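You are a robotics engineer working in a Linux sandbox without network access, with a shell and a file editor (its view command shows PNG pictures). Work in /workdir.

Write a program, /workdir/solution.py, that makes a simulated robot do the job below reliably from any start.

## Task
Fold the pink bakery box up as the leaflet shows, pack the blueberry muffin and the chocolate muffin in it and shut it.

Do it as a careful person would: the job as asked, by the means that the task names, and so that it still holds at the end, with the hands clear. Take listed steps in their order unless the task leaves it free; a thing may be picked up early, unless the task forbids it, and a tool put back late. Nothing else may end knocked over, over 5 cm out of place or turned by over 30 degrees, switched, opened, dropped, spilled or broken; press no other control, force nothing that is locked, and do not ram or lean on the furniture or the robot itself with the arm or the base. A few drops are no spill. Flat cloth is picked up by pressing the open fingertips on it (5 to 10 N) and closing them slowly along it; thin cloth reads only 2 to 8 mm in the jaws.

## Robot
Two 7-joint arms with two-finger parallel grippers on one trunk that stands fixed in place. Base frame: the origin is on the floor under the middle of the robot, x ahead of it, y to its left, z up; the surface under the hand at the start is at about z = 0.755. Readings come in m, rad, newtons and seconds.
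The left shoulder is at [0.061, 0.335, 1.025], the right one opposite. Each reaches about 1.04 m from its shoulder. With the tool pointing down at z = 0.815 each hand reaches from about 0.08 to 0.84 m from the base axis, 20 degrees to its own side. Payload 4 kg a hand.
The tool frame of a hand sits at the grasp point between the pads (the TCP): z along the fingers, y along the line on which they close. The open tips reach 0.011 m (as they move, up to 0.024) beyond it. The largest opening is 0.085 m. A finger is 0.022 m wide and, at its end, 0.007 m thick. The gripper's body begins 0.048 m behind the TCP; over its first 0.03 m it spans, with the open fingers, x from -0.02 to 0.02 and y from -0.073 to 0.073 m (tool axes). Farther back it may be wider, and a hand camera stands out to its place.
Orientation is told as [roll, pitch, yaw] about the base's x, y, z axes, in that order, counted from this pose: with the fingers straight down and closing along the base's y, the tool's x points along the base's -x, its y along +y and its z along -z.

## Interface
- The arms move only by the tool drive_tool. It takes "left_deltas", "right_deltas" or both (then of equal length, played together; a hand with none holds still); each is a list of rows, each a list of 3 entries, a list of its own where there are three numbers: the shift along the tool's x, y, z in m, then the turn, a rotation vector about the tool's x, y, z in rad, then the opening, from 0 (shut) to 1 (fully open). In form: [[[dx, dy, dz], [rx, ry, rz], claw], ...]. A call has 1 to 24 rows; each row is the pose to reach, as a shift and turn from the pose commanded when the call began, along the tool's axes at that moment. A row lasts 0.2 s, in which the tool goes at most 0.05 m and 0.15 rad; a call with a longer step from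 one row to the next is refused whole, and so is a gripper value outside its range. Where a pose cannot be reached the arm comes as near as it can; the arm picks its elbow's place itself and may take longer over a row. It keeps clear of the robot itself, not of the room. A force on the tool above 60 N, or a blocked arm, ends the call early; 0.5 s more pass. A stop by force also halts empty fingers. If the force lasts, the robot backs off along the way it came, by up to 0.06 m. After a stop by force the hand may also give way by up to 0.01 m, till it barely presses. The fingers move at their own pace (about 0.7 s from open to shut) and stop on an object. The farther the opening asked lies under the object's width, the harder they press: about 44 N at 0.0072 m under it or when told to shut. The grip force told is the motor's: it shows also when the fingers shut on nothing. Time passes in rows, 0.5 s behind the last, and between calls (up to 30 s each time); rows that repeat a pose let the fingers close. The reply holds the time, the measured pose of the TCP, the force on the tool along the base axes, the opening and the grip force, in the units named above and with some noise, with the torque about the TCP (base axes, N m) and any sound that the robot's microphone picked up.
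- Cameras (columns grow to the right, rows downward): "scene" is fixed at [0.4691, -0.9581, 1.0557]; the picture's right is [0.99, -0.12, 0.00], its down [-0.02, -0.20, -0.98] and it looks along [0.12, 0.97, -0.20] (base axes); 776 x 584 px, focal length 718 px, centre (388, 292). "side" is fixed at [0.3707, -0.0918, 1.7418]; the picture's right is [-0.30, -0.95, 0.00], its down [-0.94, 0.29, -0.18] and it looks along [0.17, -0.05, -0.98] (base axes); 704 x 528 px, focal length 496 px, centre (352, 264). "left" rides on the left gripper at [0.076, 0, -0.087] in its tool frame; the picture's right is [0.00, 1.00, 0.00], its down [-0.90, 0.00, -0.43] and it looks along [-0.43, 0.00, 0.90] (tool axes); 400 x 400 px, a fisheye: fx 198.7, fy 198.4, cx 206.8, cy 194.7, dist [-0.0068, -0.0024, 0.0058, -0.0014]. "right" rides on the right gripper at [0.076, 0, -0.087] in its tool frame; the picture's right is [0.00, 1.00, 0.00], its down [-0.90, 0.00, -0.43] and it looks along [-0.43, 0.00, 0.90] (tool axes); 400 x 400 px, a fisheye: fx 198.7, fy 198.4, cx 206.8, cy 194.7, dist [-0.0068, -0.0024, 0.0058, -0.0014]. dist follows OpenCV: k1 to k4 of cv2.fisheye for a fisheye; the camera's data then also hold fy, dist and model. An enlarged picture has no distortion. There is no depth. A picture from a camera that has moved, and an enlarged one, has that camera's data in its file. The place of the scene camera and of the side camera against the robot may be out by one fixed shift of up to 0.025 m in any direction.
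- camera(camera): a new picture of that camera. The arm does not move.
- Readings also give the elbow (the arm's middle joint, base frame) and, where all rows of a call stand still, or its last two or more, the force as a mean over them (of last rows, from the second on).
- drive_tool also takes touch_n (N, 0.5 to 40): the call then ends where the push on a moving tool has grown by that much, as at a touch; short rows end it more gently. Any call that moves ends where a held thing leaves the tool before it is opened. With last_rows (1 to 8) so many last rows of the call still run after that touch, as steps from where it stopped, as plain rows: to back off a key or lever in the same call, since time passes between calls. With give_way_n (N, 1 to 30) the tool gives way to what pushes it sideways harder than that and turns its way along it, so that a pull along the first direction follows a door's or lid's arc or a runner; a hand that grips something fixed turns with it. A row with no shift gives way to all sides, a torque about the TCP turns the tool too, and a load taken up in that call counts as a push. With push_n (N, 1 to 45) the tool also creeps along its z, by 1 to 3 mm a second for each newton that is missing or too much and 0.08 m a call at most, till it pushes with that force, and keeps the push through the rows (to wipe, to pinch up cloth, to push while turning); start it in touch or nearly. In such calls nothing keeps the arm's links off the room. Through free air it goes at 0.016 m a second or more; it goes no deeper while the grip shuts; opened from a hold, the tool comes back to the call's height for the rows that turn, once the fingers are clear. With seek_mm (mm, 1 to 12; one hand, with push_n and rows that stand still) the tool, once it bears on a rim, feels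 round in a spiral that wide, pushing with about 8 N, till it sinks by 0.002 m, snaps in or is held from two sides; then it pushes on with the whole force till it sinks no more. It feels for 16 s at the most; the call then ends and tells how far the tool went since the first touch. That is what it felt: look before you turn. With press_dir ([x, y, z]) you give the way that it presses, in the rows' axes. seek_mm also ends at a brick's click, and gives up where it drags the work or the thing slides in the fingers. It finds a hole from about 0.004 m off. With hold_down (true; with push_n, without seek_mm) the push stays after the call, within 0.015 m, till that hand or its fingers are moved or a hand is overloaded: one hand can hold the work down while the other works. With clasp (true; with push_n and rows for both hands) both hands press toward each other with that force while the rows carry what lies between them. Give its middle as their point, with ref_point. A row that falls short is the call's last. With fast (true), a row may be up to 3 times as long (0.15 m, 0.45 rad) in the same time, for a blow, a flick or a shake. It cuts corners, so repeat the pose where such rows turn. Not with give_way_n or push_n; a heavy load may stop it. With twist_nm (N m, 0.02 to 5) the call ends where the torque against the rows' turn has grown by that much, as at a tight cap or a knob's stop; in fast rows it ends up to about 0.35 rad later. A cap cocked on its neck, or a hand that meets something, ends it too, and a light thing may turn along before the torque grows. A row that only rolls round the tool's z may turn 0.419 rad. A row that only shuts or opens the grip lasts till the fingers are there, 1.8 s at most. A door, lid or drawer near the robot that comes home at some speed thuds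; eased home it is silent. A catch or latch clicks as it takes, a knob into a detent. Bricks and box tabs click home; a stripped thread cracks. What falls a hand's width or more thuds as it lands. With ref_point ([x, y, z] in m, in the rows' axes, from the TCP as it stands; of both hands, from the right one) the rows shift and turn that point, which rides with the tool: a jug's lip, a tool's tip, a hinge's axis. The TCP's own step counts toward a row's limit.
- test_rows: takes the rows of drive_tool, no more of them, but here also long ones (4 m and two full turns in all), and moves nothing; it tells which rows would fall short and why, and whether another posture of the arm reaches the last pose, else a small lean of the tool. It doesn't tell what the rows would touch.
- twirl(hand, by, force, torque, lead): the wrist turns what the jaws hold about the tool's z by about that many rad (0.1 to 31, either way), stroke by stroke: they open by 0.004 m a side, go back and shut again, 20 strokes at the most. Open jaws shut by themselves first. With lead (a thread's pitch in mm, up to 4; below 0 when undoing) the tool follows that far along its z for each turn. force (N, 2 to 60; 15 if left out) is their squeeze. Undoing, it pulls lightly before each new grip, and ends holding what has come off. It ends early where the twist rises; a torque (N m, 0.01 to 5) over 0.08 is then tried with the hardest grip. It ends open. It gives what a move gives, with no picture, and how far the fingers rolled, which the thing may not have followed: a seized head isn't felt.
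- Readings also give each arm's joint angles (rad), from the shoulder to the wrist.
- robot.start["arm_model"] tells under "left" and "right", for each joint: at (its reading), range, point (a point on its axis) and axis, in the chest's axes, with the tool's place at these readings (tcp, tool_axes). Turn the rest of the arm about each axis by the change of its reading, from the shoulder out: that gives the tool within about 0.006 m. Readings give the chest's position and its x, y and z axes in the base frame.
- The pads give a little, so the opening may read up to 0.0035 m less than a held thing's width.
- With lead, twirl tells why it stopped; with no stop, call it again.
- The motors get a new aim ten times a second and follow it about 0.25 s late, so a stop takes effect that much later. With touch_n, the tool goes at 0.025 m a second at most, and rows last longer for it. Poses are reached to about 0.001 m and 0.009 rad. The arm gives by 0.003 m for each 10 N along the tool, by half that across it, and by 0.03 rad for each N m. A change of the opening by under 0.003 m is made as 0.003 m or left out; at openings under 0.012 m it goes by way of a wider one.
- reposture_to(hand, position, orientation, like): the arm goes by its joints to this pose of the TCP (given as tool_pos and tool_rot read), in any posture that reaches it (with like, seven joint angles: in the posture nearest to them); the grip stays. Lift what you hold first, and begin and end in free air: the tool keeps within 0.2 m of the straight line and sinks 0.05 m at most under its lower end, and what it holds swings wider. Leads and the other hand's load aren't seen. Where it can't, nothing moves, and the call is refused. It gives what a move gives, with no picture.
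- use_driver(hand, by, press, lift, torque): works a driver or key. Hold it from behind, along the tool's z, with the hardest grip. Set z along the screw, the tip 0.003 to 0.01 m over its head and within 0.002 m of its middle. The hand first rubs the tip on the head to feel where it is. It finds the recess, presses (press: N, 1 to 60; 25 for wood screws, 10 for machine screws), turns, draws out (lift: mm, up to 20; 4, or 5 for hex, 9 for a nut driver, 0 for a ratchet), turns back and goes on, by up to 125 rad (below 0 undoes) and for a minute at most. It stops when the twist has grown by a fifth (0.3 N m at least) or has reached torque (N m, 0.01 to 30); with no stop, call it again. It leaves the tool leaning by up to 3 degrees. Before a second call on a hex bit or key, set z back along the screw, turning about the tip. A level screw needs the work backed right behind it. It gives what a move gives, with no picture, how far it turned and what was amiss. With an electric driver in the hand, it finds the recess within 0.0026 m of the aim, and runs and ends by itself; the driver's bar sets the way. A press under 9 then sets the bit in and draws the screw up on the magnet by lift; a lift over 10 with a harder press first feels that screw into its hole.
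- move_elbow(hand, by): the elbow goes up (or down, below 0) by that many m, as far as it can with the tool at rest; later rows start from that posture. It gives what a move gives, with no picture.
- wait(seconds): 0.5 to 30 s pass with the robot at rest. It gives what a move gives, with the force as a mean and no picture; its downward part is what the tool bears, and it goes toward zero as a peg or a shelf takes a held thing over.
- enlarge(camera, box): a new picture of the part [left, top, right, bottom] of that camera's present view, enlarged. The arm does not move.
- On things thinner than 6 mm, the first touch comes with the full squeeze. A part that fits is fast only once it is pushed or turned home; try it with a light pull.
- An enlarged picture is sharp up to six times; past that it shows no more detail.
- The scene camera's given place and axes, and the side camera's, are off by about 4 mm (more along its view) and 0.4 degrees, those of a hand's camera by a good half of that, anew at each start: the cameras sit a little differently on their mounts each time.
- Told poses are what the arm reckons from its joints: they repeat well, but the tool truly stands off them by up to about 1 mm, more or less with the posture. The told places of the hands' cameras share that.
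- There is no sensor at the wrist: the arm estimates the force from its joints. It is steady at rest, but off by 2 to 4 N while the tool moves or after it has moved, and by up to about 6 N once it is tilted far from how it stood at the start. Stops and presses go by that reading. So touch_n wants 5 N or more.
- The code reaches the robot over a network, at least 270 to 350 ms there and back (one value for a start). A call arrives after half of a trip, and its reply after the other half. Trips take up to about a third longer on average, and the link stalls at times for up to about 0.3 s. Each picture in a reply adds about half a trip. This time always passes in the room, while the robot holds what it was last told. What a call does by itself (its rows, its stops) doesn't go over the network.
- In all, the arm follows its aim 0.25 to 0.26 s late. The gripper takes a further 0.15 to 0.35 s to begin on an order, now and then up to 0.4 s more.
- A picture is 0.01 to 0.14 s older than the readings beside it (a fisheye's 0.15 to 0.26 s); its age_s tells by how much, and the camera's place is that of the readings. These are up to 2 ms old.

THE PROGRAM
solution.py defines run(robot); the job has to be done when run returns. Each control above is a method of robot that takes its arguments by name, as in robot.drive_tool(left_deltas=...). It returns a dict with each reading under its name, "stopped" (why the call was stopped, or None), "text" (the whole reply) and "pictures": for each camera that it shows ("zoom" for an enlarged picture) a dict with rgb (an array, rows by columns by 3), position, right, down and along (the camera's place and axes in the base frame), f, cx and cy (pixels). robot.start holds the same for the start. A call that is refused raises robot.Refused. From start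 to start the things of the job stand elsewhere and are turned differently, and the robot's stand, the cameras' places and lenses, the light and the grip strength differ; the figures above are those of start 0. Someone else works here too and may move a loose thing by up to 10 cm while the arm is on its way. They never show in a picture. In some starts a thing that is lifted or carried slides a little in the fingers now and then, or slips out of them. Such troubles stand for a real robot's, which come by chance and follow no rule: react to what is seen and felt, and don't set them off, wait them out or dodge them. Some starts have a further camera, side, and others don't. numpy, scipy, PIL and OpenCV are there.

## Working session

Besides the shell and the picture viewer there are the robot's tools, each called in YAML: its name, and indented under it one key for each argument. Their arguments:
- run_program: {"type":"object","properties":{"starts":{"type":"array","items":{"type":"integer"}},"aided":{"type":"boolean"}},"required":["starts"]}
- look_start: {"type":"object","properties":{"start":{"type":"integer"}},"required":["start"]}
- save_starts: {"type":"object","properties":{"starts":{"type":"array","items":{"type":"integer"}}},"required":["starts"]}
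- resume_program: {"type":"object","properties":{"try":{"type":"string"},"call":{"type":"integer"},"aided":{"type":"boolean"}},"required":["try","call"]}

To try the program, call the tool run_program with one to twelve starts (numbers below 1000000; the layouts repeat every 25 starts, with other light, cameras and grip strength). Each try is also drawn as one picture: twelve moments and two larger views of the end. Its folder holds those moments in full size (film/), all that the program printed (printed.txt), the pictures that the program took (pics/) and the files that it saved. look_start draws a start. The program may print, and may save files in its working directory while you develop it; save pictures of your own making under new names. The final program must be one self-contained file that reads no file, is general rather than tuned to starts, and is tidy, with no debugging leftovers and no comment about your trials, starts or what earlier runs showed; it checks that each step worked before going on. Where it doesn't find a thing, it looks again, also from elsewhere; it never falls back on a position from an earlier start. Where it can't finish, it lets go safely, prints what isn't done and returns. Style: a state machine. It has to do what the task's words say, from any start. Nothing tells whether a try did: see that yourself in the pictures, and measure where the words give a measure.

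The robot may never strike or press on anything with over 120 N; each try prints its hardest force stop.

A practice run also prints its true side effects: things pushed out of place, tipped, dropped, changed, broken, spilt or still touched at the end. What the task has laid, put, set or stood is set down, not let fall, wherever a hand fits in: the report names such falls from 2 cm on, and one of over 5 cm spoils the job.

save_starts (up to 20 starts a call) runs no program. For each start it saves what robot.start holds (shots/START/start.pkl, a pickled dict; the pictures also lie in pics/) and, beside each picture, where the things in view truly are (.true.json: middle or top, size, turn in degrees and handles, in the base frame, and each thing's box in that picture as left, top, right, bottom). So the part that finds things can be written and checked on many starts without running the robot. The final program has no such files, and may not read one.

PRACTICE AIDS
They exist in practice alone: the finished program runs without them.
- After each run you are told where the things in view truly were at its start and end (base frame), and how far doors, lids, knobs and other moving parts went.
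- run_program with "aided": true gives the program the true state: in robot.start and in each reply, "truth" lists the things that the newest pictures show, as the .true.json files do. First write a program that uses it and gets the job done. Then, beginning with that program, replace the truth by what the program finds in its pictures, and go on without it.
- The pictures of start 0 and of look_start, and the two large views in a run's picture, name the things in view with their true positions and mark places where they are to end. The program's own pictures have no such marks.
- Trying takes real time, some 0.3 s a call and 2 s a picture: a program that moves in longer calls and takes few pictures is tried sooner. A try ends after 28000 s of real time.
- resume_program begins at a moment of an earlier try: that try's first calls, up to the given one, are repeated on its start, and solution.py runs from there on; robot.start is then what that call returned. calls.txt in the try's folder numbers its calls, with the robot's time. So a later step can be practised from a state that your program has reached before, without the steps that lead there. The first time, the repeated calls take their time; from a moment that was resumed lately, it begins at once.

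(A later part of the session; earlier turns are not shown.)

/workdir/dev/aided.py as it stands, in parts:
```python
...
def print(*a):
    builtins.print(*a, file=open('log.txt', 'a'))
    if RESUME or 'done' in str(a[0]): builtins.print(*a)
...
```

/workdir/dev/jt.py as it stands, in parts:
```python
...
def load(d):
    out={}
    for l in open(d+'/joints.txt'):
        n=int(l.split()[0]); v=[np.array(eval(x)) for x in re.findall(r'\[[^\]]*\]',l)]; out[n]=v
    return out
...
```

run_program:
  starts: [27,43,47,48,35,39,32,25]
  aided: true

```text
start 27: the program ran to its end; ended at 414 s after 159 calls; force stops 0; side effects: none; picture: runs/048_start27/film.png
truly, at the start (base frame, m): pink bakery box middle [0.542, -0.097, 0.756], turned -108.0 degrees; blueberry muffin middle [0.65, 0.066, 0.789], turned 179.0 degrees; pink bakery box inside top [0.546, -0.099, 0.757], turned -108.0 degrees; chocolate muffin middle [0.651, 0.165, 0.788], turned -141.0 degrees; pink bakery box right inner wall middle [0.488, -0.262, 0.756], turned to 0.0 degrees (shut 90.0, open 0.0); pink bakery box right wall top middle [0.498, -0.231, 0.756], turned to 0.0 degrees (shut 90.0, open 0.0); pink bakery box right outer wall middle [0.509, -0.199, 0.756], turned to -0.0 degrees (shut 90.0, open 0.0); pink bakery box right back ear middle [0.582, -0.207, 0.756], turned to -0.0 degrees (shut 90.0, open 0.0); pink bakery box right front ear middle [0.444, -0.162, 0.756], turned to -0.0 degrees (shut 90.0, open 0.0); pink bakery box right lid wing middle [0.654, -0.229, 0.756], turned to 0.0 degrees (shut 90.0, open 0.0); pink bakery box back wall middle [0.613, -0.12, 0.756], turned to 0.1 degrees (shut 90.0, open 0.0); pink bakery box front wall middle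 [0.472, -0.074, 0.756], turned to -0.0 degrees (shut 90.0, open 0.0); pink bakery box lid middle [0.683, -0.143, 0.756], turned to 0.0 degrees (shut 90.0, open 0.0); pink bakery box left front ear middle [0.502, 0.013, 0.756], turned to -0.0 degrees (shut 90.0, open 0.0); pink bakery box tuck flap middle [0.749, -0.165, 0.756], turned to 0.0 degrees (shut 90.0, open 0.0); pink bakery box left back ear middle [0.639, -0.032, 0.756], turned to 0.0 degrees (shut 90.0, open 0.0)
truly, at the end (base frame, m): pink bakery box middle [0.463, -0.258, 0.756], turned -91.0 degrees; blueberry muffin middle [0.649, 0.065, 0.787], turned 179.0 degrees; pink bakery box inside top [0.467, -0.258, 0.757], turned -91.0 degrees; chocolate muffin middle [0.651, 0.165, 0.787], turned -141.0 degrees; pink bakery box right lid wing middle [0.505, -0.349, 0.86], turned to -1.4 degrees (shut 90.0, open 0.0); pink bakery box left lid wing middle [0.507, -0.168, 0.86], turned to 0.1 degrees (shut 90.0, open 0.0); pink bakery box right wall top middle [0.462, -0.332, 0.818], turned to 88.3 degrees (shut 90.0, open 0.0); pink bakery box left wall top middle [0.464, -0.184, 0.818], turned to 87.5 degrees (shut 90.0, open 0.0); pink bakery box right outer wall middle [0.462, -0.334, 0.787], turned to 89.6 degrees (shut 90.0, open 0.0); pink bakery box left outer wall middle [0.464, -0.182, 0.787], turned to 89.6 degrees (shut 90.0, open 0.0); pink bakery box right front ear middle [0.437, -0.331, 0.785], turned to 89.3 degrees (shut 90.0, open 0.0); pink bakery box left front ear middle [0.439, -0.184, 0.785], turned to 89.3 degrees (shut 90.0, open 0.0); pink bakery box right inner wall middle [0.462, -0.329, 0.788], turned to 91.0 degrees (shut 90.0, open 0.0); pink bakery box left inner wall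 middle [0.464, -0.187, 0.788], turned to 91.8 degrees (shut 90.0, open 0.0); pink bakery box right back ear middle [0.487, -0.332, 0.785], turned to 89.3 degrees (shut 90.0, open 0.0); pink bakery box left back ear middle [0.489, -0.184, 0.785], turned to 89.3 degrees (shut 90.0, open 0.0)
truly, parts that move: pink bakery box right inner wall turns from 90 (shut) to 0 (open) degrees: 0 at the start, 0 to 108.4 on the way, 91 at the end; pink bakery box right wall top turns from 90 (shut) to 0 (open) degrees: 0 at the start, 0 to 92.5 on the way, 88.3 at the end; pink bakery box right outer wall turns from 90 (shut) to 0 (open) degrees: -0 at the start, -0 to 90.4 on the way, 89.6 at the end; pink bakery box right back ear turns from 90 (shut) to 0 (open) degrees: -0 at the start, -20.7 to 152.2 on the way, 89.3 at the end; pink bakery box right front ear turns from 90 (shut) to 0 (open) degrees: -0 at the start, -27.7 to 157 on the way, 89.3 at the end; pink bakery box right lid wing turns from 90 (shut) to 0 (open) degrees: 0 at the start, -1.5 to 1.5 on the way, -1.4 at the end; pink bakery box back wall turns from 90 (shut) to 0 (open) degrees: 0.1 at the start, 0 to 146.9 on the way, 78.6 at the end; pink bakery box front wall turns from 90 (shut) to 0 (open) degrees: -0 at the start, -0 to 149.3 on the way, 90.1 at the end
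not done: ('lean_back',)

start 43: the program ran to its end; ended at 403 s after 150 calls; force stops 0; side effects: none; picture: runs/048_start43/film.png
truly, at the start (base frame, m): pink bakery box middle [0.45, -0.042, 0.756], turned -90.0 degrees; blueberry muffin middle [0.548, 0.237, 0.788], turned -67.0 degrees; pink bakery box inside top [0.454, -0.042, 0.757], turned -90.0 degrees; chocolate muffin middle [0.455, 0.199, 0.788], turned -27.0 degrees; pink bakery box right back ear middle [0.523, -0.134, 0.756], turned to 0.0 degrees (shut 90.0, open 0.0); pink bakery box right wall top middle [0.451, -0.182, 0.756], turned to -0.0 degrees (shut 90.0, open 0.0); pink bakery box right outer wall middle [0.451, -0.149, 0.756], turned to 0.0 degrees (shut 90.0, open 0.0); pink bakery box right inner wall middle [0.451, -0.215, 0.756], turned to -0.0 degrees (shut 90.0, open 0.0); pink bakery box right lid wing middle [0.599, -0.132, 0.756], turned to 0.0 degrees (shut 90.0, open 0.0); pink bakery box back wall middle [0.525, -0.042, 0.756], turned to -0.0 degrees (shut 90.0, open 0.0); pink bakery box right front ear middle [0.378, -0.135, 0.756], turned to 0.0 degrees (shut 90.0, open 0.0); pink bakery box lid middle [0.598, -0.041, 0.756], turned to 0.0 degrees (shut 90.0, open 0.0); muffin board middle [0.502, 0.218, 0.762], turned 113.0 degrees; pink bakery box front wall middle [0.376, -0.043, 0.756], turned to 0.0 degrees (shut 90.0, open 0.0); pink bakery box tuck flap middle [0.668, -0.041, 0.756], turned to 0.0 degrees (shut 90.0, open 0.0); pink bakery box left back ear middle [0.522, 0.05, 0.756], turned to 0.0 degrees (shut 90.0, open 0.0)
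truly, at the end (base frame, m): pink bakery box middle [0.417, -0.191, 0.756], turned -88.0 degrees; blueberry muffin middle [0.548, 0.237, 0.787], turned -67.0 degrees; pink bakery box inside top [0.421, -0.191, 0.757], turned -88.0 degrees; chocolate muffin middle [0.456, 0.198, 0.787], turned -27.0 degrees; pink bakery box left lid wing middle [0.456, -0.099, 0.86], turned to 0.0 degrees (shut 90.0, open 0.0); pink bakery box right lid wing middle [0.464, -0.279, 0.86], turned to -1.4 degrees (shut 90.0, open 0.0); pink bakery box right wall top middle [0.42, -0.265, 0.818], turned to 88.8 degrees (shut 90.0, open 0.0); pink bakery box left wall top middle [0.414, -0.117, 0.818], turned to 87.0 degrees (shut 90.0, open 0.0); pink bakery box left outer wall middle [0.414, -0.115, 0.787], turned to 89.6 degrees (shut 90.0, open 0.0); pink bakery box right outer wall middle [0.42, -0.267, 0.787], turned to 89.6 degrees (shut 90.0, open 0.0); pink bakery box right front ear middle [0.395, -0.265, 0.785], turned to 89.3 degrees (shut 90.0, open 0.0); pink bakery box left front ear middle [0.389, -0.118, 0.785], turned to 89.3 degrees (shut 90.0, open 0.0); pink bakery box left inner wall middle [0.414, -0.12, 0.788], turned to 92.3 degrees (shut 90.0, open 0.0); pink bakery box right inner wall middle [0.419, -0.262, 0.788], turned to 90.5 degrees (shut 90.0, open 0.0); pink bakery box left back ear middle [0.439, -0.116, 0.785], turned to 89.3 degrees (shut 90.0, open 0.0); pink bakery box right back ear middle [0.445, -0.264, 0.785], turned to 89.3 degrees (shut 90.0, open 0.0)
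truly, parts that move: pink bakery box right back ear turns from 90 (shut) to 0 (open) degrees: 0 at the start, -19.4 to 151.1 on the way, 89.3 at the end; pink bakery box right wall top turns from 90 (shut) to 0 (open) degrees: -0 at the start, -0 to 88.8 on the way, 88.8 at the end; pink bakery box right outer wall turns from 90 (shut) to 0 (open) degrees: 0 at the start, 0 to 90.4 on the way, 89.6 at the end; pink bakery box right inner wall turns from 90 (shut) to 0 (open) degrees: -0 at the start, -0 to 107.4 on the way, 90.5 at the end; pink bakery box right lid wing turns from 90 (shut) to 0 (open) degrees: 0 at the start, -1.5 to 1.5 on the way, -1.4 at the end; pink bakery box back wall turns from 90 (shut) to 0 (open) degrees: -0 at the start, -0 to 146.4 on the way, 77.6 at the end; pink bakery box right front ear turns from 90 (shut) to 0 (open) degrees: 0 at the start, -30.6 to 155.2 on the way, 89.3 at the end; pink bakery box lid turns from 90 (shut) to 0 (open) degrees: 0 at the start, -0.6 to 7.4 on the way, 2.4 at the end
not done: ('lean_back',)

start 47: the program ran to its end; ended at 495 s after 187 calls; force stops 0; side effects: none; picture: runs/048_start47/film.png
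truly, at the start (base frame, m): pink bakery box middle [0.506, -0.135, 0.756], turned -91.0 degrees; blueberry muffin middle [0.478, 0.162, 0.787], turned 84.0 degrees; pink bakery box inside top [0.51, -0.135, 0.757], turned -91.0 degrees; chocolate muffin middle [0.577, 0.152, 0.787], turned 124.0 degrees; muffin board middle [0.528, 0.157, 0.761], turned -96.0 degrees; pink bakery box left inner wall middle [0.508, 0.038, 0.756], turned to -0.0 degrees (shut 90.0, open 0.0); pink bakery box left wall top middle [0.507, 0.005, 0.756], turned to -0.0 degrees (shut 90.0, open 0.0); pink bakery box left outer wall middle [0.507, -0.028, 0.756], turned to -0.0 degrees (shut 90.0, open 0.0); pink bakery box left back ear middle [0.579, -0.044, 0.756], turned to 0.0 degrees (shut 90.0, open 0.0); pink bakery box front wall middle [0.432, -0.134, 0.756], turned to 0.0 degrees (shut 90.0, open 0.0); pink bakery box left front ear middle [0.434, -0.042, 0.756], turned to -0.0 degrees (shut 90.0, open 0.0); pink bakery box right front ear middle [0.432, -0.226, 0.756], turned to -0.0 degrees (shut 90.0, open 0.0); pink bakery box right outer wall middle [0.505, -0.242, 0.756], turned to -0.0 degrees (shut 90.0, open 0.0); pink bakery box left lid wing middle [0.654, -0.046, 0.756], turned to 0.0 degrees (shut 90.0, open 0.0); pink bakery box right wall top middle [0.504, -0.275, 0.756], turned to -0.0 degrees (shut 90.0, open 0.0); pink bakery box back wall middle [0.58, -0.136, 0.756], turned to -0.0 degrees (shut 90.0, open 0.0)
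truly, at the end (base frame, m): pink bakery box right wall top middle [0.424, -0.261, 0.818], turned to 88.3 degrees (shut 90.0, open 0.0); pink bakery box left wall top middle [0.417, -0.114, 0.818], turned to 87.4 degrees (shut 90.0, open 0.0); pink bakery box right outer wall middle [0.424, -0.264, 0.787], turned to 89.6 degrees (shut 90.0, open 0.0); pink bakery box left outer wall middle [0.417, -0.112, 0.787], turned to 89.6 degrees (shut 90.0, open 0.0); pink bakery box right inner wall middle [0.424, -0.259, 0.788], turned to 91.1 degrees (shut 90.0, open 0.0); pink bakery box left inner wall middle [0.418, -0.117, 0.788], turned to 91.9 degrees (shut 90.0, open 0.0); pink bakery box right lid wing middle [0.425, -0.252, 0.793], turned to 97.1 degrees (shut 90.0, open 0.0); pink bakery box left lid wing middle [0.419, -0.123, 0.793], turned to 95.8 degrees (shut 90.0, open 0.0); pink bakery box lid middle [0.421, -0.188, 0.816], turned to 91.5 degrees (shut 90.0, open 0.0); pink bakery box front wall middle [0.377, -0.19, 0.787], turned to 89.2 degrees (shut 90.0, open 0.0); muffin board middle [0.528, 0.157, 0.761], turned -96.0 degrees
truly, parts that move: pink bakery box left inner wall turns from 90 (shut) to 0 (open) degrees: -0 at the start, -0 to 107 on the way, 91.9 at the end; pink bakery box left wall top turns from 90 (shut) to 0 (open) degrees: -0 at the start, -0 to 89.2 on the way, 87.4 at the end; pink bakery box left outer wall turns from 90 (shut) to 0 (open) degrees: -0 at the start, -0 to 90.4 on the way, 89.6 at the end; pink bakery box left back ear turns from 90 (shut) to 0 (open) degrees: 0 at the start, -20 to 152.7 on the way, 89.4 at the end; pink bakery box front wall turns from 90 (shut) to 0 (open) degrees: 0 at the start, 0 to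 150.2 on the way, 89.2 at the end; pink bakery box left front ear turns from 90 (shut) to 0 (open) degrees: -0 at the start, -27.7 to 156.1 on the way, 89.3 at the end; pink bakery box right front ear turns from 90 (shut) to 0 (open) degrees: -0 at the start, -27.7 to 153.1 on the way, 89.3 at the end; pink bakery box right outer wall turns from 90 (shut) to 0 (open) degrees: -0 at the start, -0 to 90.3 on the way, 89.6 at the end
done None

start 48: the program ran to its end; ended at 369 s after 134 calls; force stops 0; side effects: none; picture: runs/048_start48/film.png
truly, at the start (base frame, m): pink bakery box middle [0.493, -0.063, 0.756], turned -52.0 degrees; blueberry muffin middle [0.498, 0.259, 0.787], turned 73.0 degrees; pink bakery box inside top [0.496, -0.06, 0.757], turned -52.0 degrees; chocolate muffin middle [0.594, 0.23, 0.787], turned 113.0 degrees; pink bakery box right front ear middle [0.493, -0.18, 0.756], turned to -0.0 degrees (shut 90.0, open 0.0); pink bakery box right outer wall middle [0.559, -0.147, 0.756], turned to -0.0 degrees (shut 90.0, open 0.0); pink bakery box right wall top middle [0.58, -0.173, 0.756], turned to -0.0 degrees (shut 90.0, open 0.0); pink bakery box right inner wall middle [0.6, -0.199, 0.756], turned to -0.0 degrees (shut 90.0, open 0.0); pink bakery box front wall middle [0.435, -0.108, 0.756], turned to 0.0 degrees (shut 90.0, open 0.0); pink bakery box right back ear middle [0.607, -0.09, 0.756], turned to 0.0 degrees (shut 90.0, open 0.0); muffin board middle [0.546, 0.244, 0.761], turned -107.0 degrees; pink bakery box back wall middle [0.552, -0.017, 0.756], turned to -0.0 degrees (shut 90.0, open 0.0); pink bakery box left front ear middle [0.379, -0.035, 0.756], turned to -0.0 degrees (shut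 90.0, open 0.0); pink bakery box right lid wing middle [0.665, -0.043, 0.756], turned to 0.0 degrees (shut 90.0, open 0.0); pink bakery box left outer wall middle [0.427, 0.022, 0.756], turned to -0.0 degrees (shut 90.0, open 0.0); pink bakery box lid middle [0.61, 0.029, 0.756], turned to -0.0 degrees (shut 90.0, open 0.0)
truly, at the end (base frame, m): pink bakery box middle [0.47, -0.19, 0.756], turned -90.0 degrees; blueberry muffin middle [0.498, 0.259, 0.787], turned 73.0 degrees; pink bakery box inside top [0.474, -0.189, 0.757], turned -90.0 degrees; chocolate muffin middle [0.594, 0.23, 0.787], turned 113.0 degrees; pink bakery box right lid wing middle [0.515, -0.28, 0.86], turned to -1.4 degrees (shut 90.0, open 0.0); pink bakery box left lid wing middle [0.514, -0.099, 0.86], turned to 0.0 degrees (shut 90.0, open 0.0); pink bakery box right wall top middle [0.47, -0.263, 0.818], turned to 88.5 degrees (shut 90.0, open 0.0); pink bakery box left wall top middle [0.47, -0.116, 0.818], turned to 86.9 degrees (shut 90.0, open 0.0); pink bakery box right outer wall middle [0.47, -0.266, 0.787], turned to 89.6 degrees (shut 90.0, open 0.0); pink bakery box left outer wall middle [0.47, -0.113, 0.787], turned to 89.6 degrees (shut 90.0, open 0.0); pink bakery box right front ear middle [0.445, -0.263, 0.785], turned to 89.3 degrees (shut 90.0, open 0.0); pink bakery box left front ear middle [0.445, -0.116, 0.785], turned to 89.3 degrees (shut 90.0, open 0.0); pink bakery box right inner wall middle [0.47, -0.26, 0.788], turned to 90.9 degrees (shut 90.0, open 0.0); pink bakery box left inner wall middle [0.47, -0.119, 0.788], turned to 92.5 degrees (shut 90.0, open 0.0); pink bakery box right back ear middle [0.495, -0.263, 0.785], turned to 89.3 degrees (shut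 90.0, open 0.0); pink bakery box left back ear middle [0.495, -0.116, 0.785], turned to 89.3 degrees (shut 90.0, open 0.0)
truly, parts that move: pink bakery box right front ear turns from 90 (shut) to 0 (open) degrees: -0 at the start, -26.6 to 153.1 on the way, 89.3 at the end; pink bakery box right outer wall turns from 90 (shut) to 0 (open) degrees: -0 at the start, -0 to 90.4 on the way, 89.6 at the end; pink bakery box right wall top turns from 90 (shut) to 0 (open) degrees: -0 at the start, -0 to 88.5 on the way, 88.5 at the end; pink bakery box right inner wall turns from 90 (shut) to 0 (open) degrees: -0 at the start, -0 to 107.2 on the way, 90.9 at the end; pink bakery box front wall turns from 90 (shut) to 0 (open) degrees: 0 at the start, 0 to 148.9 on the way, 90.1 at the end; pink bakery box right back ear turns from 90 (shut) to 0 (open) degrees: 0 at the start, -20.4 to 154.1 on the way, 89.3 at the end; pink bakery box back wall turns from 90 (shut) to 0 (open) degrees: -0 at the start, -0 to 146.8 on the way, 77.7 at the end; pink bakery box left front ear turns from 90 (shut) to 0 (open) degrees: -0 at the start, -26.6 to 153.8 on the way, 89.3 at the end
not done: ('lean_back',)

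start 35: the program ran to its end; ended at 516 s after 185 calls; force stops 0; side effects: none; picture: runs/048_start35/film.png
truly, at the start (base frame, m): pink bakery box middle [0.46, -0.143, 0.756], turned -51.0 degrees; blueberry muffin middle [0.472, 0.162, 0.787], turned 116.0 degrees; pink bakery box inside top [0.463, -0.14, 0.757], turned -51.0 degrees; chocolate muffin middle [0.563, 0.205, 0.787], turned 156.0 degrees; pink bakery box right front ear middle [0.461, -0.26, 0.756], turned to -0.0 degrees (shut 90.0, open 0.0); pink bakery box right outer wall middle [0.527, -0.226, 0.756], turned to -0.0 degrees (shut 90.0, open 0.0); pink bakery box right wall top middle [0.548, -0.252, 0.756], turned to -0.0 degrees (shut 90.0, open 0.0); pink bakery box right inner wall middle [0.568, -0.278, 0.756], turned to -0.0 degrees (shut 90.0, open 0.0); pink bakery box front wall middle [0.402, -0.189, 0.756], turned to 0.0 degrees (shut 90.0, open 0.0); pink bakery box right back ear middle [0.575, -0.169, 0.756], turned to 0.0 degrees (shut 90.0, open 0.0); muffin board middle [0.517, 0.183, 0.761], turned -64.0 degrees; pink bakery box back wall middle [0.519, -0.096, 0.756], turned to -0.0 degrees (shut 90.0, open 0.0); pink bakery box left lid wing middle [0.519, 0.02, 0.756], turned to 0.0 degrees (shut 90.0, open 0.0); pink bakery box right lid wing middle [0.632, -0.121, 0.756], turned to 0.0 degrees (shut 90.0, open 0.0); pink bakery box left front ear middle [0.346, -0.116, 0.756], turned to -0.0 degrees (shut 90.0, open 0.0); pink bakery box left back ear middle [0.459, -0.025, 0.756], turned to 0.0 degrees (shut 90.0, open 0.0)
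truly, at the end (base frame, m): pink bakery box right wall top middle [0.426, -0.261, 0.818], turned to 88.9 degrees (shut 90.0, open 0.0); pink bakery box left wall top middle [0.425, -0.114, 0.818], turned to 87.8 degrees (shut 90.0, open 0.0); pink bakery box right outer wall middle [0.426, -0.264, 0.787], turned to 89.6 degrees (shut 90.0, open 0.0); pink bakery box left outer wall middle [0.425, -0.112, 0.787], turned to 89.6 degrees (shut 90.0, open 0.0); pink bakery box right inner wall middle [0.426, -0.259, 0.788], turned to 90.4 degrees (shut 90.0, open 0.0); pink bakery box left inner wall middle [0.425, -0.117, 0.788], turned to 91.5 degrees (shut 90.0, open 0.0); pink bakery box right lid wing middle [0.427, -0.251, 0.794], turned to 99.2 degrees (shut 90.0, open 0.0); pink bakery box left lid wing middle [0.426, -0.123, 0.793], turned to 96.1 degrees (shut 90.0, open 0.0); pink bakery box lid middle [0.425, -0.188, 0.816], turned to 91.5 degrees (shut 90.0, open 0.0); pink bakery box front wall middle [0.382, -0.188, 0.787], turned to 89.2 degrees (shut 90.0, open 0.0); pink bakery box back wall middle [0.468, -0.188, 0.787], turned to 91.2 degrees (shut 90.0, open 0.0); muffin board middle [0.518, 0.183, 0.761], turned -64.0 degrees
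truly, parts that move: pink bakery box right front ear turns from 90 (shut) to 0 (open) degrees: -0 at the start, -27.7 to 154.2 on the way, 89.3 at the end; pink bakery box right outer wall turns from 90 (shut) to 0 (open) degrees: -0 at the start, -0 to 90.4 on the way, 89.6 at the end; pink bakery box right wall top turns from 90 (shut) to 0 (open) degrees: -0 at the start, -0 to 88.9 on the way, 88.9 at the end; pink bakery box right inner wall turns from 90 (shut) to 0 (open) degrees: -0 at the start, -0 to 107.1 on the way, 90.4 at the end; pink bakery box front wall turns from 90 (shut) to 0 (open) degrees: 0 at the start, 0 to 150.3 on the way, 89.2 at the end; pink bakery box right back ear turns from 90 (shut) to 0 (open) degrees: 0 at the start, -18.4 to 151.4 on the way, 89.4 at the end; pink bakery box back wall turns from 90 (shut) to 0 (open) degrees: -0 at the start, -0 to 146.1 on the way, 91.2 at the end; pink bakery box left lid wing turns from 90 (shut) to 0 (open) degrees: 0 at the start, 0 to 162.8 on the way, 96.1 at the end
done None

start 39: the program ran to its end; ended at 394 s after 142 calls; force stops 0; side effects: none; picture: runs/048_start39/film.png
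truly, at the start (base frame, m): pink bakery box middle [0.462, -0.096, 0.756], turned -115.0 degrees; blueberry muffin middle [0.572, 0.134, 0.788], turned 176.0 degrees; pink bakery box inside top [0.466, -0.097, 0.757], turned -115.0 degrees; chocolate muffin middle [0.579, 0.234, 0.787], turned -144.0 degrees; muffin board middle [0.576, 0.184, 0.762], turned -4.0 degrees; pink bakery box back wall middle [0.53, -0.127, 0.756], turned to -0.0 degrees (shut 90.0, open 0.0); pink bakery box right back ear middle [0.489, -0.21, 0.756], turned to 0.0 degrees (shut 90.0, open 0.0); pink bakery box lid middle [0.596, -0.158, 0.756], turned to -0.0 degrees (shut 90.0, open 0.0); pink bakery box right lid wing middle [0.558, -0.24, 0.756], turned to -0.0 degrees (shut 90.0, open 0.0); pink bakery box right outer wall middle [0.417, -0.193, 0.756], turned to 0.0 degrees (shut 90.0, open 0.0); pink bakery box left back ear middle [0.567, -0.043, 0.756], turned to 0.0 degrees (shut 90.0, open 0.0); pink bakery box left lid wing middle [0.634, -0.076, 0.756], turned to 0.0 degrees (shut 90.0, open 0.0); pink bakery box right wall top middle [0.403, -0.223, 0.756], turned to -0.0 degrees (shut 90.0, open 0.0); pink bakery box tuck flap middle [0.66, -0.187, 0.756], turned to 0.0 degrees (shut 90.0, open 0.0); pink bakery box left outer wall middle [0.507, 0.001, 0.756], turned to 0.1 degrees (shut 90.0, open 0.0); pink bakery box front wall middle [0.395, -0.064, 0.756], turned to 0.0 degrees (shut 90.0, open 0.0)
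truly, at the end (base frame, m): pink bakery box middle [0.417, -0.193, 0.756], turned -92.0 degrees; blueberry muffin middle [0.572, 0.134, 0.787], turned 176.0 degrees; pink bakery box inside top [0.421, -0.194, 0.757], turned -92.0 degrees; chocolate muffin middle [0.579, 0.233, 0.787], turned -144.0 degrees; pink bakery box right lid wing middle [0.458, -0.285, 0.86], turned to -1.5 degrees (shut 90.0, open 0.0); pink bakery box left lid wing middle [0.464, -0.105, 0.86], turned to 0.0 degrees (shut 90.0, open 0.0); pink bakery box right wall top middle [0.414, -0.267, 0.818], turned to 90.5 degrees (shut 90.0, open 0.0); pink bakery box left wall top middle [0.419, -0.12, 0.818], turned to 87.5 degrees (shut 90.0, open 0.0); pink bakery box right outer wall middle [0.414, -0.269, 0.787], turned to 89.6 degrees (shut 90.0, open 0.0); pink bakery box left outer wall middle [0.419, -0.117, 0.787], turned to 89.6 degrees (shut 90.0, open 0.0); pink bakery box right front ear middle [0.389, -0.266, 0.785], turned to 89.3 degrees (shut 90.0, open 0.0); pink bakery box left front ear middle [0.395, -0.119, 0.785], turned to 89.3 degrees (shut 90.0, open 0.0); pink bakery box right inner wall middle [0.414, -0.264, 0.788], turned to 88.8 degrees (shut 90.0, open 0.0); pink bakery box left inner wall middle [0.419, -0.123, 0.788], turned to 91.8 degrees (shut 90.0, open 0.0); pink bakery box right back ear middle [0.439, -0.268, 0.785], turned to 89.3 degrees (shut 90.0, open 0.0); pink bakery box left back ear middle [0.445, -0.121, 0.785], turned to 89.3 degrees (shut 90.0, open 0.0)
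truly, parts that move: pink bakery box back wall turns from 90 (shut) to 0 (open) degrees: -0 at the start, -0 to 147.9 on the way, 79.1 at the end; pink bakery box right back ear turns from 90 (shut) to 0 (open) degrees: 0 at the start, -23.7 to 152.7 on the way, 89.3 at the end; pink bakery box lid turns from 90 (shut) to 0 (open) degrees: -0 at the start, -2.3 to 7.4 on the way, 1 at the end; pink bakery box right lid wing turns from 90 (shut) to 0 (open) degrees: -0 at the start, -1.5 to 1.4 on the way, -1.5 at the end; pink bakery box right outer wall turns from 90 (shut) to 0 (open) degrees: 0 at the start, 0 to 90.4 on the way, 89.6 at the end; pink bakery box left back ear turns from 90 (shut) to 0 (open) degrees: 0 at the start, -23.7 to 153.1 on the way, 89.3 at the end; pink bakery box left lid wing turns from 90 (shut) to 0 (open) degrees: 0 at the start, 0 to 0 on the way, 0 at the end; pink bakery box right wall top turns from 90 (shut) to 0 (open) degrees: -0 at the start, -0 to 90.6 on the way, 90.5 at the end
not done: ('lean_back',)

start 32: the program ran to its end; ended at 390 s after 138 calls; force stops 0; side effects: none; picture: runs/048_start32/film.png
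truly, at the start (base frame, m): pink bakery box middle [0.645, -0.171, 0.756], turned -67.0 degrees; blueberry muffin middle [0.643, 0.113, 0.787], turned 103.0 degrees; pink bakery box inside top [0.649, -0.169, 0.757], turned -67.0 degrees; chocolate muffin middle [0.74, 0.135, 0.787], turned 143.0 degrees; pink bakery box front wall middle [0.577, -0.199, 0.756], turned to 0.0 degrees (shut 90.0, open 0.0); pink bakery box right front ear middle [0.614, -0.284, 0.756], turned to -0.0 degrees (shut 90.0, open 0.0); pink bakery box left front ear middle [0.543, -0.114, 0.756], turned to -0.0 degrees (shut 90.0, open 0.0); pink bakery box right outer wall middle [0.686, -0.27, 0.756], turned to -0.0 degrees (shut 90.0, open 0.0); pink bakery box right wall top middle [0.699, -0.3, 0.756], turned to -0.0 degrees (shut 90.0, open 0.0); pink bakery box left outer wall middle [0.604, -0.072, 0.756], turned to -0.0 degrees (shut 90.0, open 0.0); pink bakery box right inner wall middle [0.712, -0.33, 0.756], turned to -0.0 degrees (shut 90.0, open 0.0); pink bakery box left wall top middle [0.591, -0.041, 0.756], turned to -0.0 degrees (shut 90.0, open 0.0); pink bakery box back wall middle [0.714, -0.142, 0.756], turned to -0.0 degrees (shut 90.0, open 0.0); pink bakery box right back ear middle [0.747, -0.228, 0.756], turned to 0.0 degrees (shut 90.0, open 0.0); pink bakery box left inner wall middle [0.578, -0.011, 0.756], turned to -0.0 degrees (shut 90.0, open 0.0); pink bakery box left back ear middle [0.677, -0.058, 0.756], turned to 0.0 degrees (shut 90.0, open 0.0)
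truly, at the end (base frame, m): pink bakery box middle [0.572, -0.21, 0.756], turned -93.0 degrees; blueberry muffin middle [0.643, 0.113, 0.787], turned 103.0 degrees; pink bakery box inside top [0.576, -0.21, 0.757], turned -93.0 degrees; chocolate muffin middle [0.74, 0.135, 0.787], turned 143.0 degrees; pink bakery box left lid wing middle [0.619, -0.122, 0.86], turned to -1.4 degrees (shut 90.0, open 0.0); pink bakery box right lid wing middle [0.61, -0.302, 0.86], turned to -1.4 degrees (shut 90.0, open 0.0); pink bakery box right wall top middle [0.568, -0.284, 0.818], turned to 87.8 degrees (shut 90.0, open 0.0); pink bakery box left wall top middle [0.576, -0.136, 0.818], turned to 87.1 degrees (shut 90.0, open 0.0); pink bakery box right outer wall middle [0.568, -0.286, 0.787], turned to 89.6 degrees (shut 90.0, open 0.0); pink bakery box left outer wall middle [0.576, -0.134, 0.787], turned to 89.6 degrees (shut 90.0, open 0.0); pink bakery box right front ear middle [0.544, -0.282, 0.785], turned to 89.3 degrees (shut 90.0, open 0.0); pink bakery box left front ear middle [0.551, -0.135, 0.785], turned to 89.3 degrees (shut 90.0, open 0.0); pink bakery box right inner wall middle [0.568, -0.281, 0.788], turned to 91.6 degrees (shut 90.0, open 0.0); pink bakery box left inner wall middle [0.576, -0.139, 0.788], turned to 92.2 degrees (shut 90.0, open 0.0); pink bakery box right back ear middle [0.594, -0.285, 0.785], turned to 89.3 degrees (shut 90.0, open 0.0); pink bakery box left back ear middle [0.601, -0.138, 0.785], turned to 89.3 degrees (shut 90.0, open 0.0)
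truly, parts that move: pink bakery box front wall turns from 90 (shut) to 0 (open) degrees: 0 at the start, 0 to 146.9 on the way, 89.9 at the end; pink bakery box right front ear turns from 90 (shut) to 0 (open) degrees: -0 at the start, -20.9 to 155.9 on the way, 89.3 at the end; pink bakery box left front ear turns from 90 (shut) to 0 (open) degrees: -0 at the start, -20.9 to 155.9 on the way, 89.3 at the end; pink bakery box right outer wall turns from 90 (shut) to 0 (open) degrees: -0 at the start, -0 to 90.4 on the way, 89.6 at the end; pink bakery box right wall top turns from 90 (shut) to 0 (open) degrees: -0 at the start, -0 to 87.8 on the way, 87.8 at the end; pink bakery box left outer wall turns from 90 (shut) to 0 (open) degrees: -0 at the start, -0 to 90.4 on the way, 89.6 at the end; pink bakery box right inner wall turns from 90 (shut) to 0 (open) degrees: -0 at the start, -0 to 107.2 on the way, 91.6 at the end; pink bakery box left wall top turns from 90 (shut) to 0 (open) degrees: -0 at the start, -0 to 99.6 on the way, 87.1 at the end
not done: ('lean_back',)

start 25: the program ran to its end; ended at 363 s after 135 calls; force stops 0; side effects: none; picture: runs/048_start25/film.png
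truly, at the start (base frame, m): pink bakery box middle [0.513, -0.275, 0.756], turned -46.0 degrees; blueberry muffin middle [0.497, 0.079, 0.787], turned 63.0 degrees; pink bakery box inside top [0.516, -0.272, 0.757], turned -46.0 degrees; chocolate muffin middle [0.586, 0.033, 0.787], turned 103.0 degrees; muffin board middle [0.542, 0.056, 0.761], turned -117.0 degrees; pink bakery box front wall middle [0.459, -0.326, 0.756], turned to 0.0 degrees (shut 90.0, open 0.0); pink bakery box left front ear middle [0.397, -0.259, 0.756], turned to -0.0 degrees (shut 90.0, open 0.0); pink bakery box left outer wall middle [0.439, -0.198, 0.756], turned to -0.0 degrees (shut 90.0, open 0.0); pink bakery box right front ear middle [0.524, -0.392, 0.756], turned to -0.0 degrees (shut 90.0, open 0.0); pink bakery box left wall top middle [0.416, -0.174, 0.756], turned to -0.0 degrees (shut 90.0, open 0.0); pink bakery box left lid wing middle [0.557, -0.108, 0.756], turned to 0.0 degrees (shut 90.0, open 0.0); pink bakery box right outer wall middle [0.587, -0.352, 0.756], turned to -0.0 degrees (shut 90.0, open 0.0); pink bakery box back wall middle [0.567, -0.223, 0.756], turned to -0.0 degrees (shut 90.0, open 0.0); pink bakery box left back ear middle [0.501, -0.158, 0.756], turned to 0.0 degrees (shut 90.0, open 0.0); pink bakery box left inner wall middle [0.393, -0.15, 0.756], turned to -0.0 degrees (shut 90.0, open 0.0); pink bakery box right wall top middle [0.61, -0.376, 0.756], turned to -0.0 degrees (shut 90.0, open 0.0)
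truly, at the end (base frame, m): pink bakery box middle [0.471, -0.289, 0.756], turned -89.0 degrees; blueberry muffin middle [0.497, 0.079, 0.787], turned 63.0 degrees; pink bakery box inside top [0.475, -0.289, 0.757], turned -89.0 degrees; chocolate muffin middle [0.586, 0.033, 0.787], turned 103.0 degrees; pink bakery box left lid wing middle [0.512, -0.198, 0.86], turned to 0.0 degrees (shut 90.0, open 0.0); pink bakery box right lid wing middle [0.516, -0.378, 0.86], turned to -1.5 degrees (shut 90.0, open 0.0); pink bakery box left wall top middle [0.47, -0.215, 0.818], turned to 88.5 degrees (shut 90.0, open 0.0); pink bakery box right wall top middle [0.473, -0.363, 0.818], turned to 88.7 degrees (shut 90.0, open 0.0); pink bakery box left outer wall middle [0.47, -0.213, 0.787], turned to 89.6 degrees (shut 90.0, open 0.0); pink bakery box right outer wall middle [0.473, -0.365, 0.787], turned to 89.6 degrees (shut 90.0, open 0.0); pink bakery box right front ear middle [0.448, -0.363, 0.785], turned to 89.3 degrees (shut 90.0, open 0.0); pink bakery box left front ear middle [0.445, -0.216, 0.785], turned to 89.3 degrees (shut 90.0, open 0.0); pink bakery box left inner wall middle [0.47, -0.218, 0.788], turned to 90.8 degrees (shut 90.0, open 0.0); pink bakery box right inner wall middle [0.473, -0.36, 0.788], turned to 90.6 degrees (shut 90.0, open 0.0); pink bakery box left back ear middle [0.495, -0.215, 0.785], turned to 89.3 degrees (shut 90.0, open 0.0); pink bakery box right back ear middle [0.498, -0.362, 0.785], turned to 89.3 degrees (shut 90.0, open 0.0)
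truly, parts that move: pink bakery box front wall turns from 90 (shut) to 0 (open) degrees: 0 at the start, 0 to 148.9 on the way, 90 at the end; pink bakery box left front ear turns from 90 (shut) to 0 (open) degrees: -0 at the start, -26.6 to 153.5 on the way, 89.3 at the end; pink bakery box left outer wall turns from 90 (shut) to 0 (open) degrees: -0 at the start, -0 to 90.4 on the way, 89.6 at the end; pink bakery box right front ear turns from 90 (shut) to 0 (open) degrees: -0 at the start, -26.6 to 156 on the way, 89.3 at the end; pink bakery box left wall top turns from 90 (shut) to 0 (open) degrees: -0 at the start, -0 to 89.2 on the way, 88.5 at the end; pink bakery box left lid wing turns from 90 (shut) to 0 (open) degrees: 0 at the start, 0 to 0 on the way, 0 at the end; pink bakery box right outer wall turns from 90 (shut) to 0 (open) degrees: -0 at the start, -0 to 90.4 on the way, 89.6 at the end; pink bakery box back wall turns from 90 (shut) to 0 (open) degrees: -0 at the start, -0 to 145.8 on the way, 78.6 at the end
not done: ('lean_back',)
```

```bash
cd /workdir; for s in 27 35 32; do echo "== $s"; cat runs/048_start$s/log.txt | cut -c1-180; done; for s in 43 47 48 39 25; do echo "== $s"; grep -v "fold_ears\|fold_front\|survey" runs/048_start$s/log.txt | cut -c1-140; done
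```

```text
== 27
    {'blue': [650, 66, 769, 1], 'choc': [651, 165, 768, 1]}
[9] t=9 survey [ 542.  -97. -108.] [0. 0.] 
[16] t=23 pull_free [ 508. -168. -109.] [-35.5   7.7] 
[22] t=35 pull_free [ 497. -193. -108.] [-7.5  2.4] 
[28] t=48 place [ 461. -262.  -90.] [-2.   3.6] 
[37] t=73 lift_lid [ 462.2 -262.   -90. ] [0.  1.2] flo=30 bac=30
   reposture 46 right [-1.328, 1.107, -1.18, 1.578, 0.251, 1.278, 1.777]
[49] t=113 fold_back [ 463. -260.  -88.] [-2.   0.8] flo=0 bac=84 lid=5 lbe=-8 rbe=-8
[58] t=140 fold_front [ 467. -258.  -92.] [-1.9  4.1] fro=88 lfe=-12 rfe=-12
[70] t=179 fold_ears -1 [ 468. -257.  -92.] [-1.  1.] fro=79 bac=77 lfe=90 lbe=89
[82] t=218 fold_ears 1 [ 468. -257.  -91.] [0. 0.] bac=78 rfe=92 rbe=89
STOP 91 stopped in row 16 (right hand): the held thing left the tool; the commanded pose is now the measured one
  TXT 91 ['stopped in row 16 (right hand): the held thing left the tool; the commanded pose is now the measured one']
[101] t=267 fold_side 1 [ 466. -257.  -91.] [ 0. -2.] fro=90 rfe=89 ro=90 rt=74 ri=105
  TXT 104 ['heard: click']
[111] t=292 latch 1 [ 464. -257.  -91.] [ 0. -2.] bac=88 rt=88 ri=91
  TXT 122 ['heard: click']
[129] t=341 fold_side -1 [ 463. -258.  -91.] [ 1. -1.] lo=90 lt=88 li=91
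[139] t=365 lean_back [ 464. -258.  -91.] [-0.  1.] bac=79 lid=3 rw=-1
[149] t=389 lean_back [ 463. -258.  -91.] [ 0. -1.] 
[159] t=412 lean_back [ 463. -258.  -91.] [0. 0.] 
not done: ('lean_back',)
== 35
    {'blue': [472, 162, 767, 0], 'choc': [563, 205, 767, 0]}
[9] t=10 survey [ 460. -143.  -51.] [0. 0.] 
[15] t=24 place [ 416. -189.  -88.] [-0.9  7.1] 
   reposture 22 left [-0.456, 0.92, -1.244, 2.169, 0.883, 0.209, 0.284]
[25] t=56 lift_lid [ 416.8 -189.2  -88. ] [0.2 0.8] flo=31 bac=30
[36] t=94 fold_back [ 417. -189.  -86.] [-0.2  0.2] flo=0 bac=85 lid=7 lbe=-6 rbe=-6
   reposture 43 left [-0.422, 0.845, -1.175, 2.211, 0.86, 0.11, 0.257]
[46] t=131 fold_front [ 421. -187.  -89.] [-1.7  4.1] fro=88 lfe=-13 rfe=-13
[58] t=173 fold_ears -1 [ 421. -187.  -89.] [0. 0.] fro=80 bac=79 lfe=90 lbe=90
[70] t=216 fold_ears 1 [ 420. -187.  -89.] [-0. -1.] bac=75 rfe=90 rbe=88
  TXT 81 ['heard: click']
[88] t=264 fold_side 1 [ 419. -187.  -89.] [-0. -1.] fro=90 ro=90 rt=89 ri=90
  TXT 99 ['heard: click']
[106] t=314 fold_side -1 [ 418. -187.  -89.] [-0. -1.] lo=90 lt=88 li=91
[116] t=338 lean_back [ 419. -187.  -89.] [0. 1.] bac=62
[130] t=367 pack blueberry muffin [ 419. -187.  -89.] [0. 0.] 
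    {'blue': [30, 14, 2, 0]}
[144] t=394 pack chocolate muffin [ 419. -187.  -89.] [0. 0.] 
    {'choc': [-31, 15, 2, 0]}
[163] t=452 fold_far_flaps [ 423. -187.  -89.] [0.1 4. ] bac=89 tuc=63 lw=96
    {'blue': [30, 14, 2, 0], 'choc': [-31, 15, 2, 0]}
[174] t=484 fold_near_wing [ 422. -187.  -89.] [-0. -1.] rw=99
[185] t=514 shut [ 426. -188.  -90.] [1.1 4. ] bac=91 lid=92 tuc=88
    {'blue': [30, 15, 2, 0], 'choc': [-31, 15, 2, 0]}
done None
== 32
    {'blue': [643, 113, 767, 0], 'choc': [740, 135, 767, 0]}
[9] t=21 survey [ 645. -171.  -67.] [0. 0.] 
[15] t=34 place [ 564. -214.  -88.] [0.  7.7] 
   reposture 22 left [-0.379, 1.199, -1.353, 1.674, 0.812, 0.611, 0.565]
[25] t=62 lift_lid [ 566.2 -213.2  -88. ] [-0.7  2.2] flo=30 bac=30
   reposture 34 left [-0.379, 1.21, -1.368, 1.662, 0.827, 0.635, 0.56]
   reposture 35 right [-0.99, 1.117, -1.018, 1.295, 0.122, 1.314, 1.798]
[38] t=108 fold_back [ 564. -212.  -88.] [-1.3 -2.1] flo=0 bac=84 lid=10
[47] t=134 fold_front [ 572. -210.  -93.] [-1.7  8.1] fro=86 bac=82 lfe=-8 rfe=-8
[59] t=173 fold_ears -1 [ 573. -209.  -93.] [-1.1  0.9] fro=78 bac=77 lfe=91 lbe=89
[71] t=212 fold_ears 1 [ 574. -210.  -93.] [0.9 1.1] rfe=92 rbe=89
  TXT 82 ['heard: click']
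[89] t=264 fold_side 1 [ 571. -210.  -93.] [ 0.2 -3. ] fro=90 bac=88 rfe=89 ro=90 rt=88 ri=92
STOP 98 stopped in row 16 (left hand): the held thing left the tool; the commanded pose is now the measured one
  TXT 98 ['stopped in row 16 (left hand): the held thing left the tool; the commanded pose is now the measured one']
  TXT 101 ['heard: click']
[108] t=317 fold_side -1 [ 571. -210.  -93.] [0. 0.] lfe=89 lo=90 lt=88 li=91
[118] t=341 lean_back [ 572. -210.  -93.] [-0.1  1. ] bac=77 lid=5 rw=-1
[128] t=365 lean_back [ 572. -210.  -93.] [0. 0.] 
[138] t=388 lean_back [ 572. -210.  -93.] [0. 0.] 
not done: ('lean_back',)
== 43
    {'blue': [548, 237, 768, 1], 'choc': [455, 199, 768, 1]}
[16] t=23 pull_free [445. -69. -88.] [-31.9   6.7] 
[22] t=35 pull_free [441. -91. -88.] [-7.4  2.1] 
[28] t=47 place [ 416. -190.  -88.] [0.  6.6] 
   reposture 35 left [-0.452, 0.913, -1.234, 2.171, 0.86, 0.197, 0.305]
[38] t=79 lift_lid [ 415.8 -190.2  -88. ] [ 0.2 -0.2] flo=31 bac=31
[49] t=115 fold_back [ 416. -189.  -86.] [-1.2  0.3] flo=0 bac=84 lid=6 lbe=-7 rbe=-7
   reposture 56 left [-0.428, 0.852, -1.182, 2.215, 0.901, 0.11, 0.22]
  TXT 94 ['heard: click']
[101] t=280 fold_side 1 [ 417. -188.  -88.] [-0. -1.] fro=90 bac=88 ro=90 rt=89 ri=90
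  TXT 112 ['heard: click']
[119] t=328 fold_side -1 [ 416. -188.  -88.] [-0. -1.] lfe=89 lo=90 lt=88 li=91
[129] t=351 lean_back [ 416. -189.  -88.] [ 1. -0.] bac=79 lid=3 rw=-1
   reposture 137 left [-0.452, 0.92, -1.239, 2.169, 0.876, 0.204, 0.293]
[140] t=379 lean_back [ 417. -190.  -88.] [1. 1.] 
[150] t=401 lean_back [ 417. -191.  -88.] [ 1. -0.] 
not done: ('lean_back',)
== 47
    {'blue': [478, 162, 767, 0], 'choc': [577, 152, 767, 0]}
[15] t=24 place [ 416. -190.  -88.] [0.  7.9] 
   reposture 22 left [-0.45, 0.918, -1.243, 2.166, 0.873, 0.211, 0.298]
[25] t=56 lift_lid [ 415.8 -189.2  -88. ] [-0.8 -0.2] flo=31 bac=31
[36] t=94 fold_back [ 416. -189.  -87.] [-0.2  0.2] flo=0 bac=84 lid=2 lbe=-7 rbe=-7
   reposture 43 left [-0.44, 0.881, -1.211, 2.196, 0.923, 0.152, 0.22]
  TXT 81 ['heard: click']
[88] t=252 fold_side 1 [ 417. -188.  -89.] [-0. -2.] fro=90 ro=90 rt=88 ri=91
  TXT 99 ['heard: click']
[106] t=300 fold_side -1 [ 416. -187.  -89.] [-1. -1.] lfe=89 lo=90 lt=89 li=90
[116] t=323 lean_back [ 416. -187.  -89.] [0. 0.] bac=61
[131] t=352 pack blueberry muffin [ 416. -187.  -89.] [0. 0.] 
    {'blue': [28, 14, 2, 0]}
STOP 136 stopped in row 4 (left hand): the held thing left the tool; the commanded pose is now the measured one
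  TXT 136 ['stopped in row 4 (left hand): the held thing left the tool; the commanded pose is now the measured one']
[146] t=380 pack chocolate muffin [ 416. -187.  -89.] [0. 0.] 
    {'choc': [-28, 15, 2, 0]}
[165] t=435 fold_far_flaps [ 420. -187.  -89.] [0.1 4. ] bac=90 tuc=63 lw=96
    {'blue': [28, 15, 2, 0], 'choc': [-29, 16, 2, 0]}
[176] t=465 fold_near_wing [ 420. -187.  -89.] [0. 0.] rw=97
[187] t=493 shut [ 421. -188.  -87.] [1. 1.] lid=92 tuc=88
done None
== 48
    {'blue': [498, 259, 767, 0], 'choc': [594, 230, 767, 0]}
[15] t=25 place [ 465. -190.  -88.] [0.  5.9] 
[24] t=51 lift_lid [ 465.8 -190.2  -88. ] [0.2 0.8] flo=31 bac=31
[35] t=89 fold_back [ 467. -188.  -87.] [-2.2  1.3] flo=0 bac=84 lid=4 lbe=-7 rbe=-7
  TXT 79 ['heard: click']
[86] t=246 fold_side 1 [ 472. -188.  -90.] [-0. -1.] fro=90 bac=88 ro=90 rt=88 ri=91
  TXT 97 ['heard: click']
[104] t=297 fold_side -1 [ 470. -187.  -90.] [-1. -2.] lbe=89 lo=90 lt=88 li=91
[114] t=320 lean_back [ 470. -188.  -90.] [ 1. -0.] bac=78 lid=2 rw=-1
[124] t=344 lean_back [ 470. -189.  -90.] [ 1. -0.] 
[134] t=367 lean_back [ 470. -190.  -90.] [ 1. -0.] 
not done: ('lean_back',)
== 39
    {'blue': [572, 134, 768, 1], 'choc': [579, 234, 767, 1]}
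[15] t=22 pull_free [ 450. -125. -115.] [-13.6  -0.9] 
[21] t=34 place [ 414. -197.  -92.] [1.  6.2] 
   reposture 28 left [-0.463, 1.019, -1.312, 2.086, 0.846, 0.342, 0.41]
[31] t=70 lift_lid [ 413.8 -196.8  -92. ] [-0.2 -0.2] flo=31 bac=31
[42] t=108 fold_back [ 416. -195.  -90.] [-1.9  2.1] flo=0 bac=86 lid=3 lbe=-10 rbe=-10
   reposture 49 left [-0.452, 0.969, -1.276, 2.121, 0.852, 0.276, 0.356]
  TXT 87 ['heard: click']
[94] t=273 fold_side 1 [ 417. -193.  -92.] [-1. -1.] fro=90 bac=88 rfe=89 ro=90 rt=91 ri=89
  TXT 105 ['heard: click']
[112] t=322 fold_side -1 [ 416. -193.  -92.] [ 0. -1.] lfe=89 lo=90 lt=88 li=92
[122] t=345 lean_back [ 416. -193.  -92.] [0. 0.] bac=80 rw=-1
[132] t=369 lean_back [ 417. -193.  -92.] [-0.  1.] 
[142] t=392 lean_back [ 417. -193.  -92.] [0. 0.] 
not done: ('lean_back',)
== 25
    {'blue': [497, 79, 767, 0], 'choc': [586, 33, 767, 0]}
   reposture 13 left [-0.182, 1.03, -1.215, 1.862, 0.901, 0.344, 0.255]
[16] t=25 place [ 469. -291.  -87.] [-0.2  7.3] 
[25] t=50 lift_lid [ 469.8 -291.3  -87. ] [0.4 0.8] flo=31 bac=31
[36] t=87 fold_back [ 469. -290.  -86.] [-1.4 -0.7] flo=0 bac=84 lid=7 lbe=-5 rbe=-5
  TXT 80 ['heard: click']
[87] t=246 fold_side 1 [ 472. -289.  -89.] [ 1. -1.] fro=90 bac=88 rfe=89 ro=90 rt=89 ri=91
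  TXT 98 ['heard: click']
[105] t=293 fold_side -1 [ 471. -289.  -89.] [-0. -1.] lo=90 lt=89 li=91
[115] t=316 lean_back [ 471. -289.  -89.] [0. 0.] bac=79 lid=3 rw=-2
[125] t=339 lean_back [ 471. -289.  -89.] [0. 0.] 
[135] t=362 lean_back [ 471. -289.  -89.] [0. 0.] 
not done: ('lean_back',)
```

```bash
cd /workdir && python3 - <<'EOF'
import pickle,cv2,numpy as np
ims=[]
for n in (104,114):
    d=pickle.load(open(f'runs/048_start48/look_{n}.pkl','rb'))
    for k in ('pink bakery box','back','lid','right back ear','right wing','tuck'): t=d['T'][k]; print(n,k,t['centre'],t.get('now'),t.get('pivot'),k in d['fresh'])
    ims+=[cv2.resize(d['pics'][h]['rgb'][:250,70:320,::-1],None,fx=1.8,fy=1.8,interpolation=cv2.INTER_CUBIC) for h in d['pics']]
cv2.imwrite('pics/m.png',np.hstack(ims))
EOF
awk '$1>=105 && $1<=112' runs/048_start48/joints.txt | sed 's/.*\] \[\(.*\)\] \[\(.*\)\]$/\1 | \2/'; awk '$1>=107 && $1<=114' runs/048_start35/joints.txt | sed 's/.*\] \[\(.*\)\] \[\(.*\)\]$/\1 | \2/'
```

```text
104 pink bakery box [0.47, -0.187, 0.756] None None True
104 back [0.514, -0.187, 0.787] 89.3 [0.514, -0.187, 0.756] False
104 lid [0.513, -0.187, 0.86] 3.3 [0.515, -0.187, 0.818] False
104 right back ear [0.495, -0.261, 0.785] 89.3 [0.514, -0.26, 0.787] True
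104 right wing [0.512, -0.277, 0.86] 1.3 [0.513, -0.255, 0.86] True
104 tuck [0.509, -0.187, 0.93] 0.5 [0.511, -0.187, 0.903] False
114 pink bakery box [0.47, -0.188, 0.756] None None True
114 back [0.529, -0.183, 0.787] 78.5 [0.523, -0.184, 0.756] False
114 lid [0.514, -0.188, 0.86] 1.6 [0.514, -0.188, 0.818] False
114 right back ear [0.495, -0.261, 0.785] 89.3 [0.514, -0.261, 0.787] True
114 right wing [0.515, -0.278, 0.86] -1.4 [0.514, -0.255, 0.86] True
114 tuck [0.513, -0.188, 0.93] 0.5 [0.513, -0.188, 0.903] False
1.5, -0.1, 0.1 | 3.9, -1.0, 0.9
1.4, -0.2, 0.1 | 3.9, -0.9, 1.0
7.7, -2.0, -0.9 | -6.8, 2.8, 5.3
0.5, 0.2, -0.3 | 2.5, -1.2, 0.9
0.6, 0.2, -1.0 | 2.5, -1.0, 0.8
1.3, 0.6, -1.4 | 2.5, -1.0, 0.8
0.5, 0.2, -0.6 | 3.8, -2.2, 1.5
-0.2, -0.4, 0.9 | -0.8, 1.0, 0.6
0.1, -0.3, 1.3 | -0.8, 1.0, 0.7
2.4, -0.1, 1.5 | -2.0, -1.1, 0.0
1.3, -0.3, 2.1 | -0.4, 0.7, 0.2
1.4, -0.3, 2.1 | -0.3, 0.8, 0.1
2.4, -0.3, 2.0 | -0.3, 0.8, 0.1
2.6, 1.5, -0.2 | 0.6, 0.5, 0.9
```

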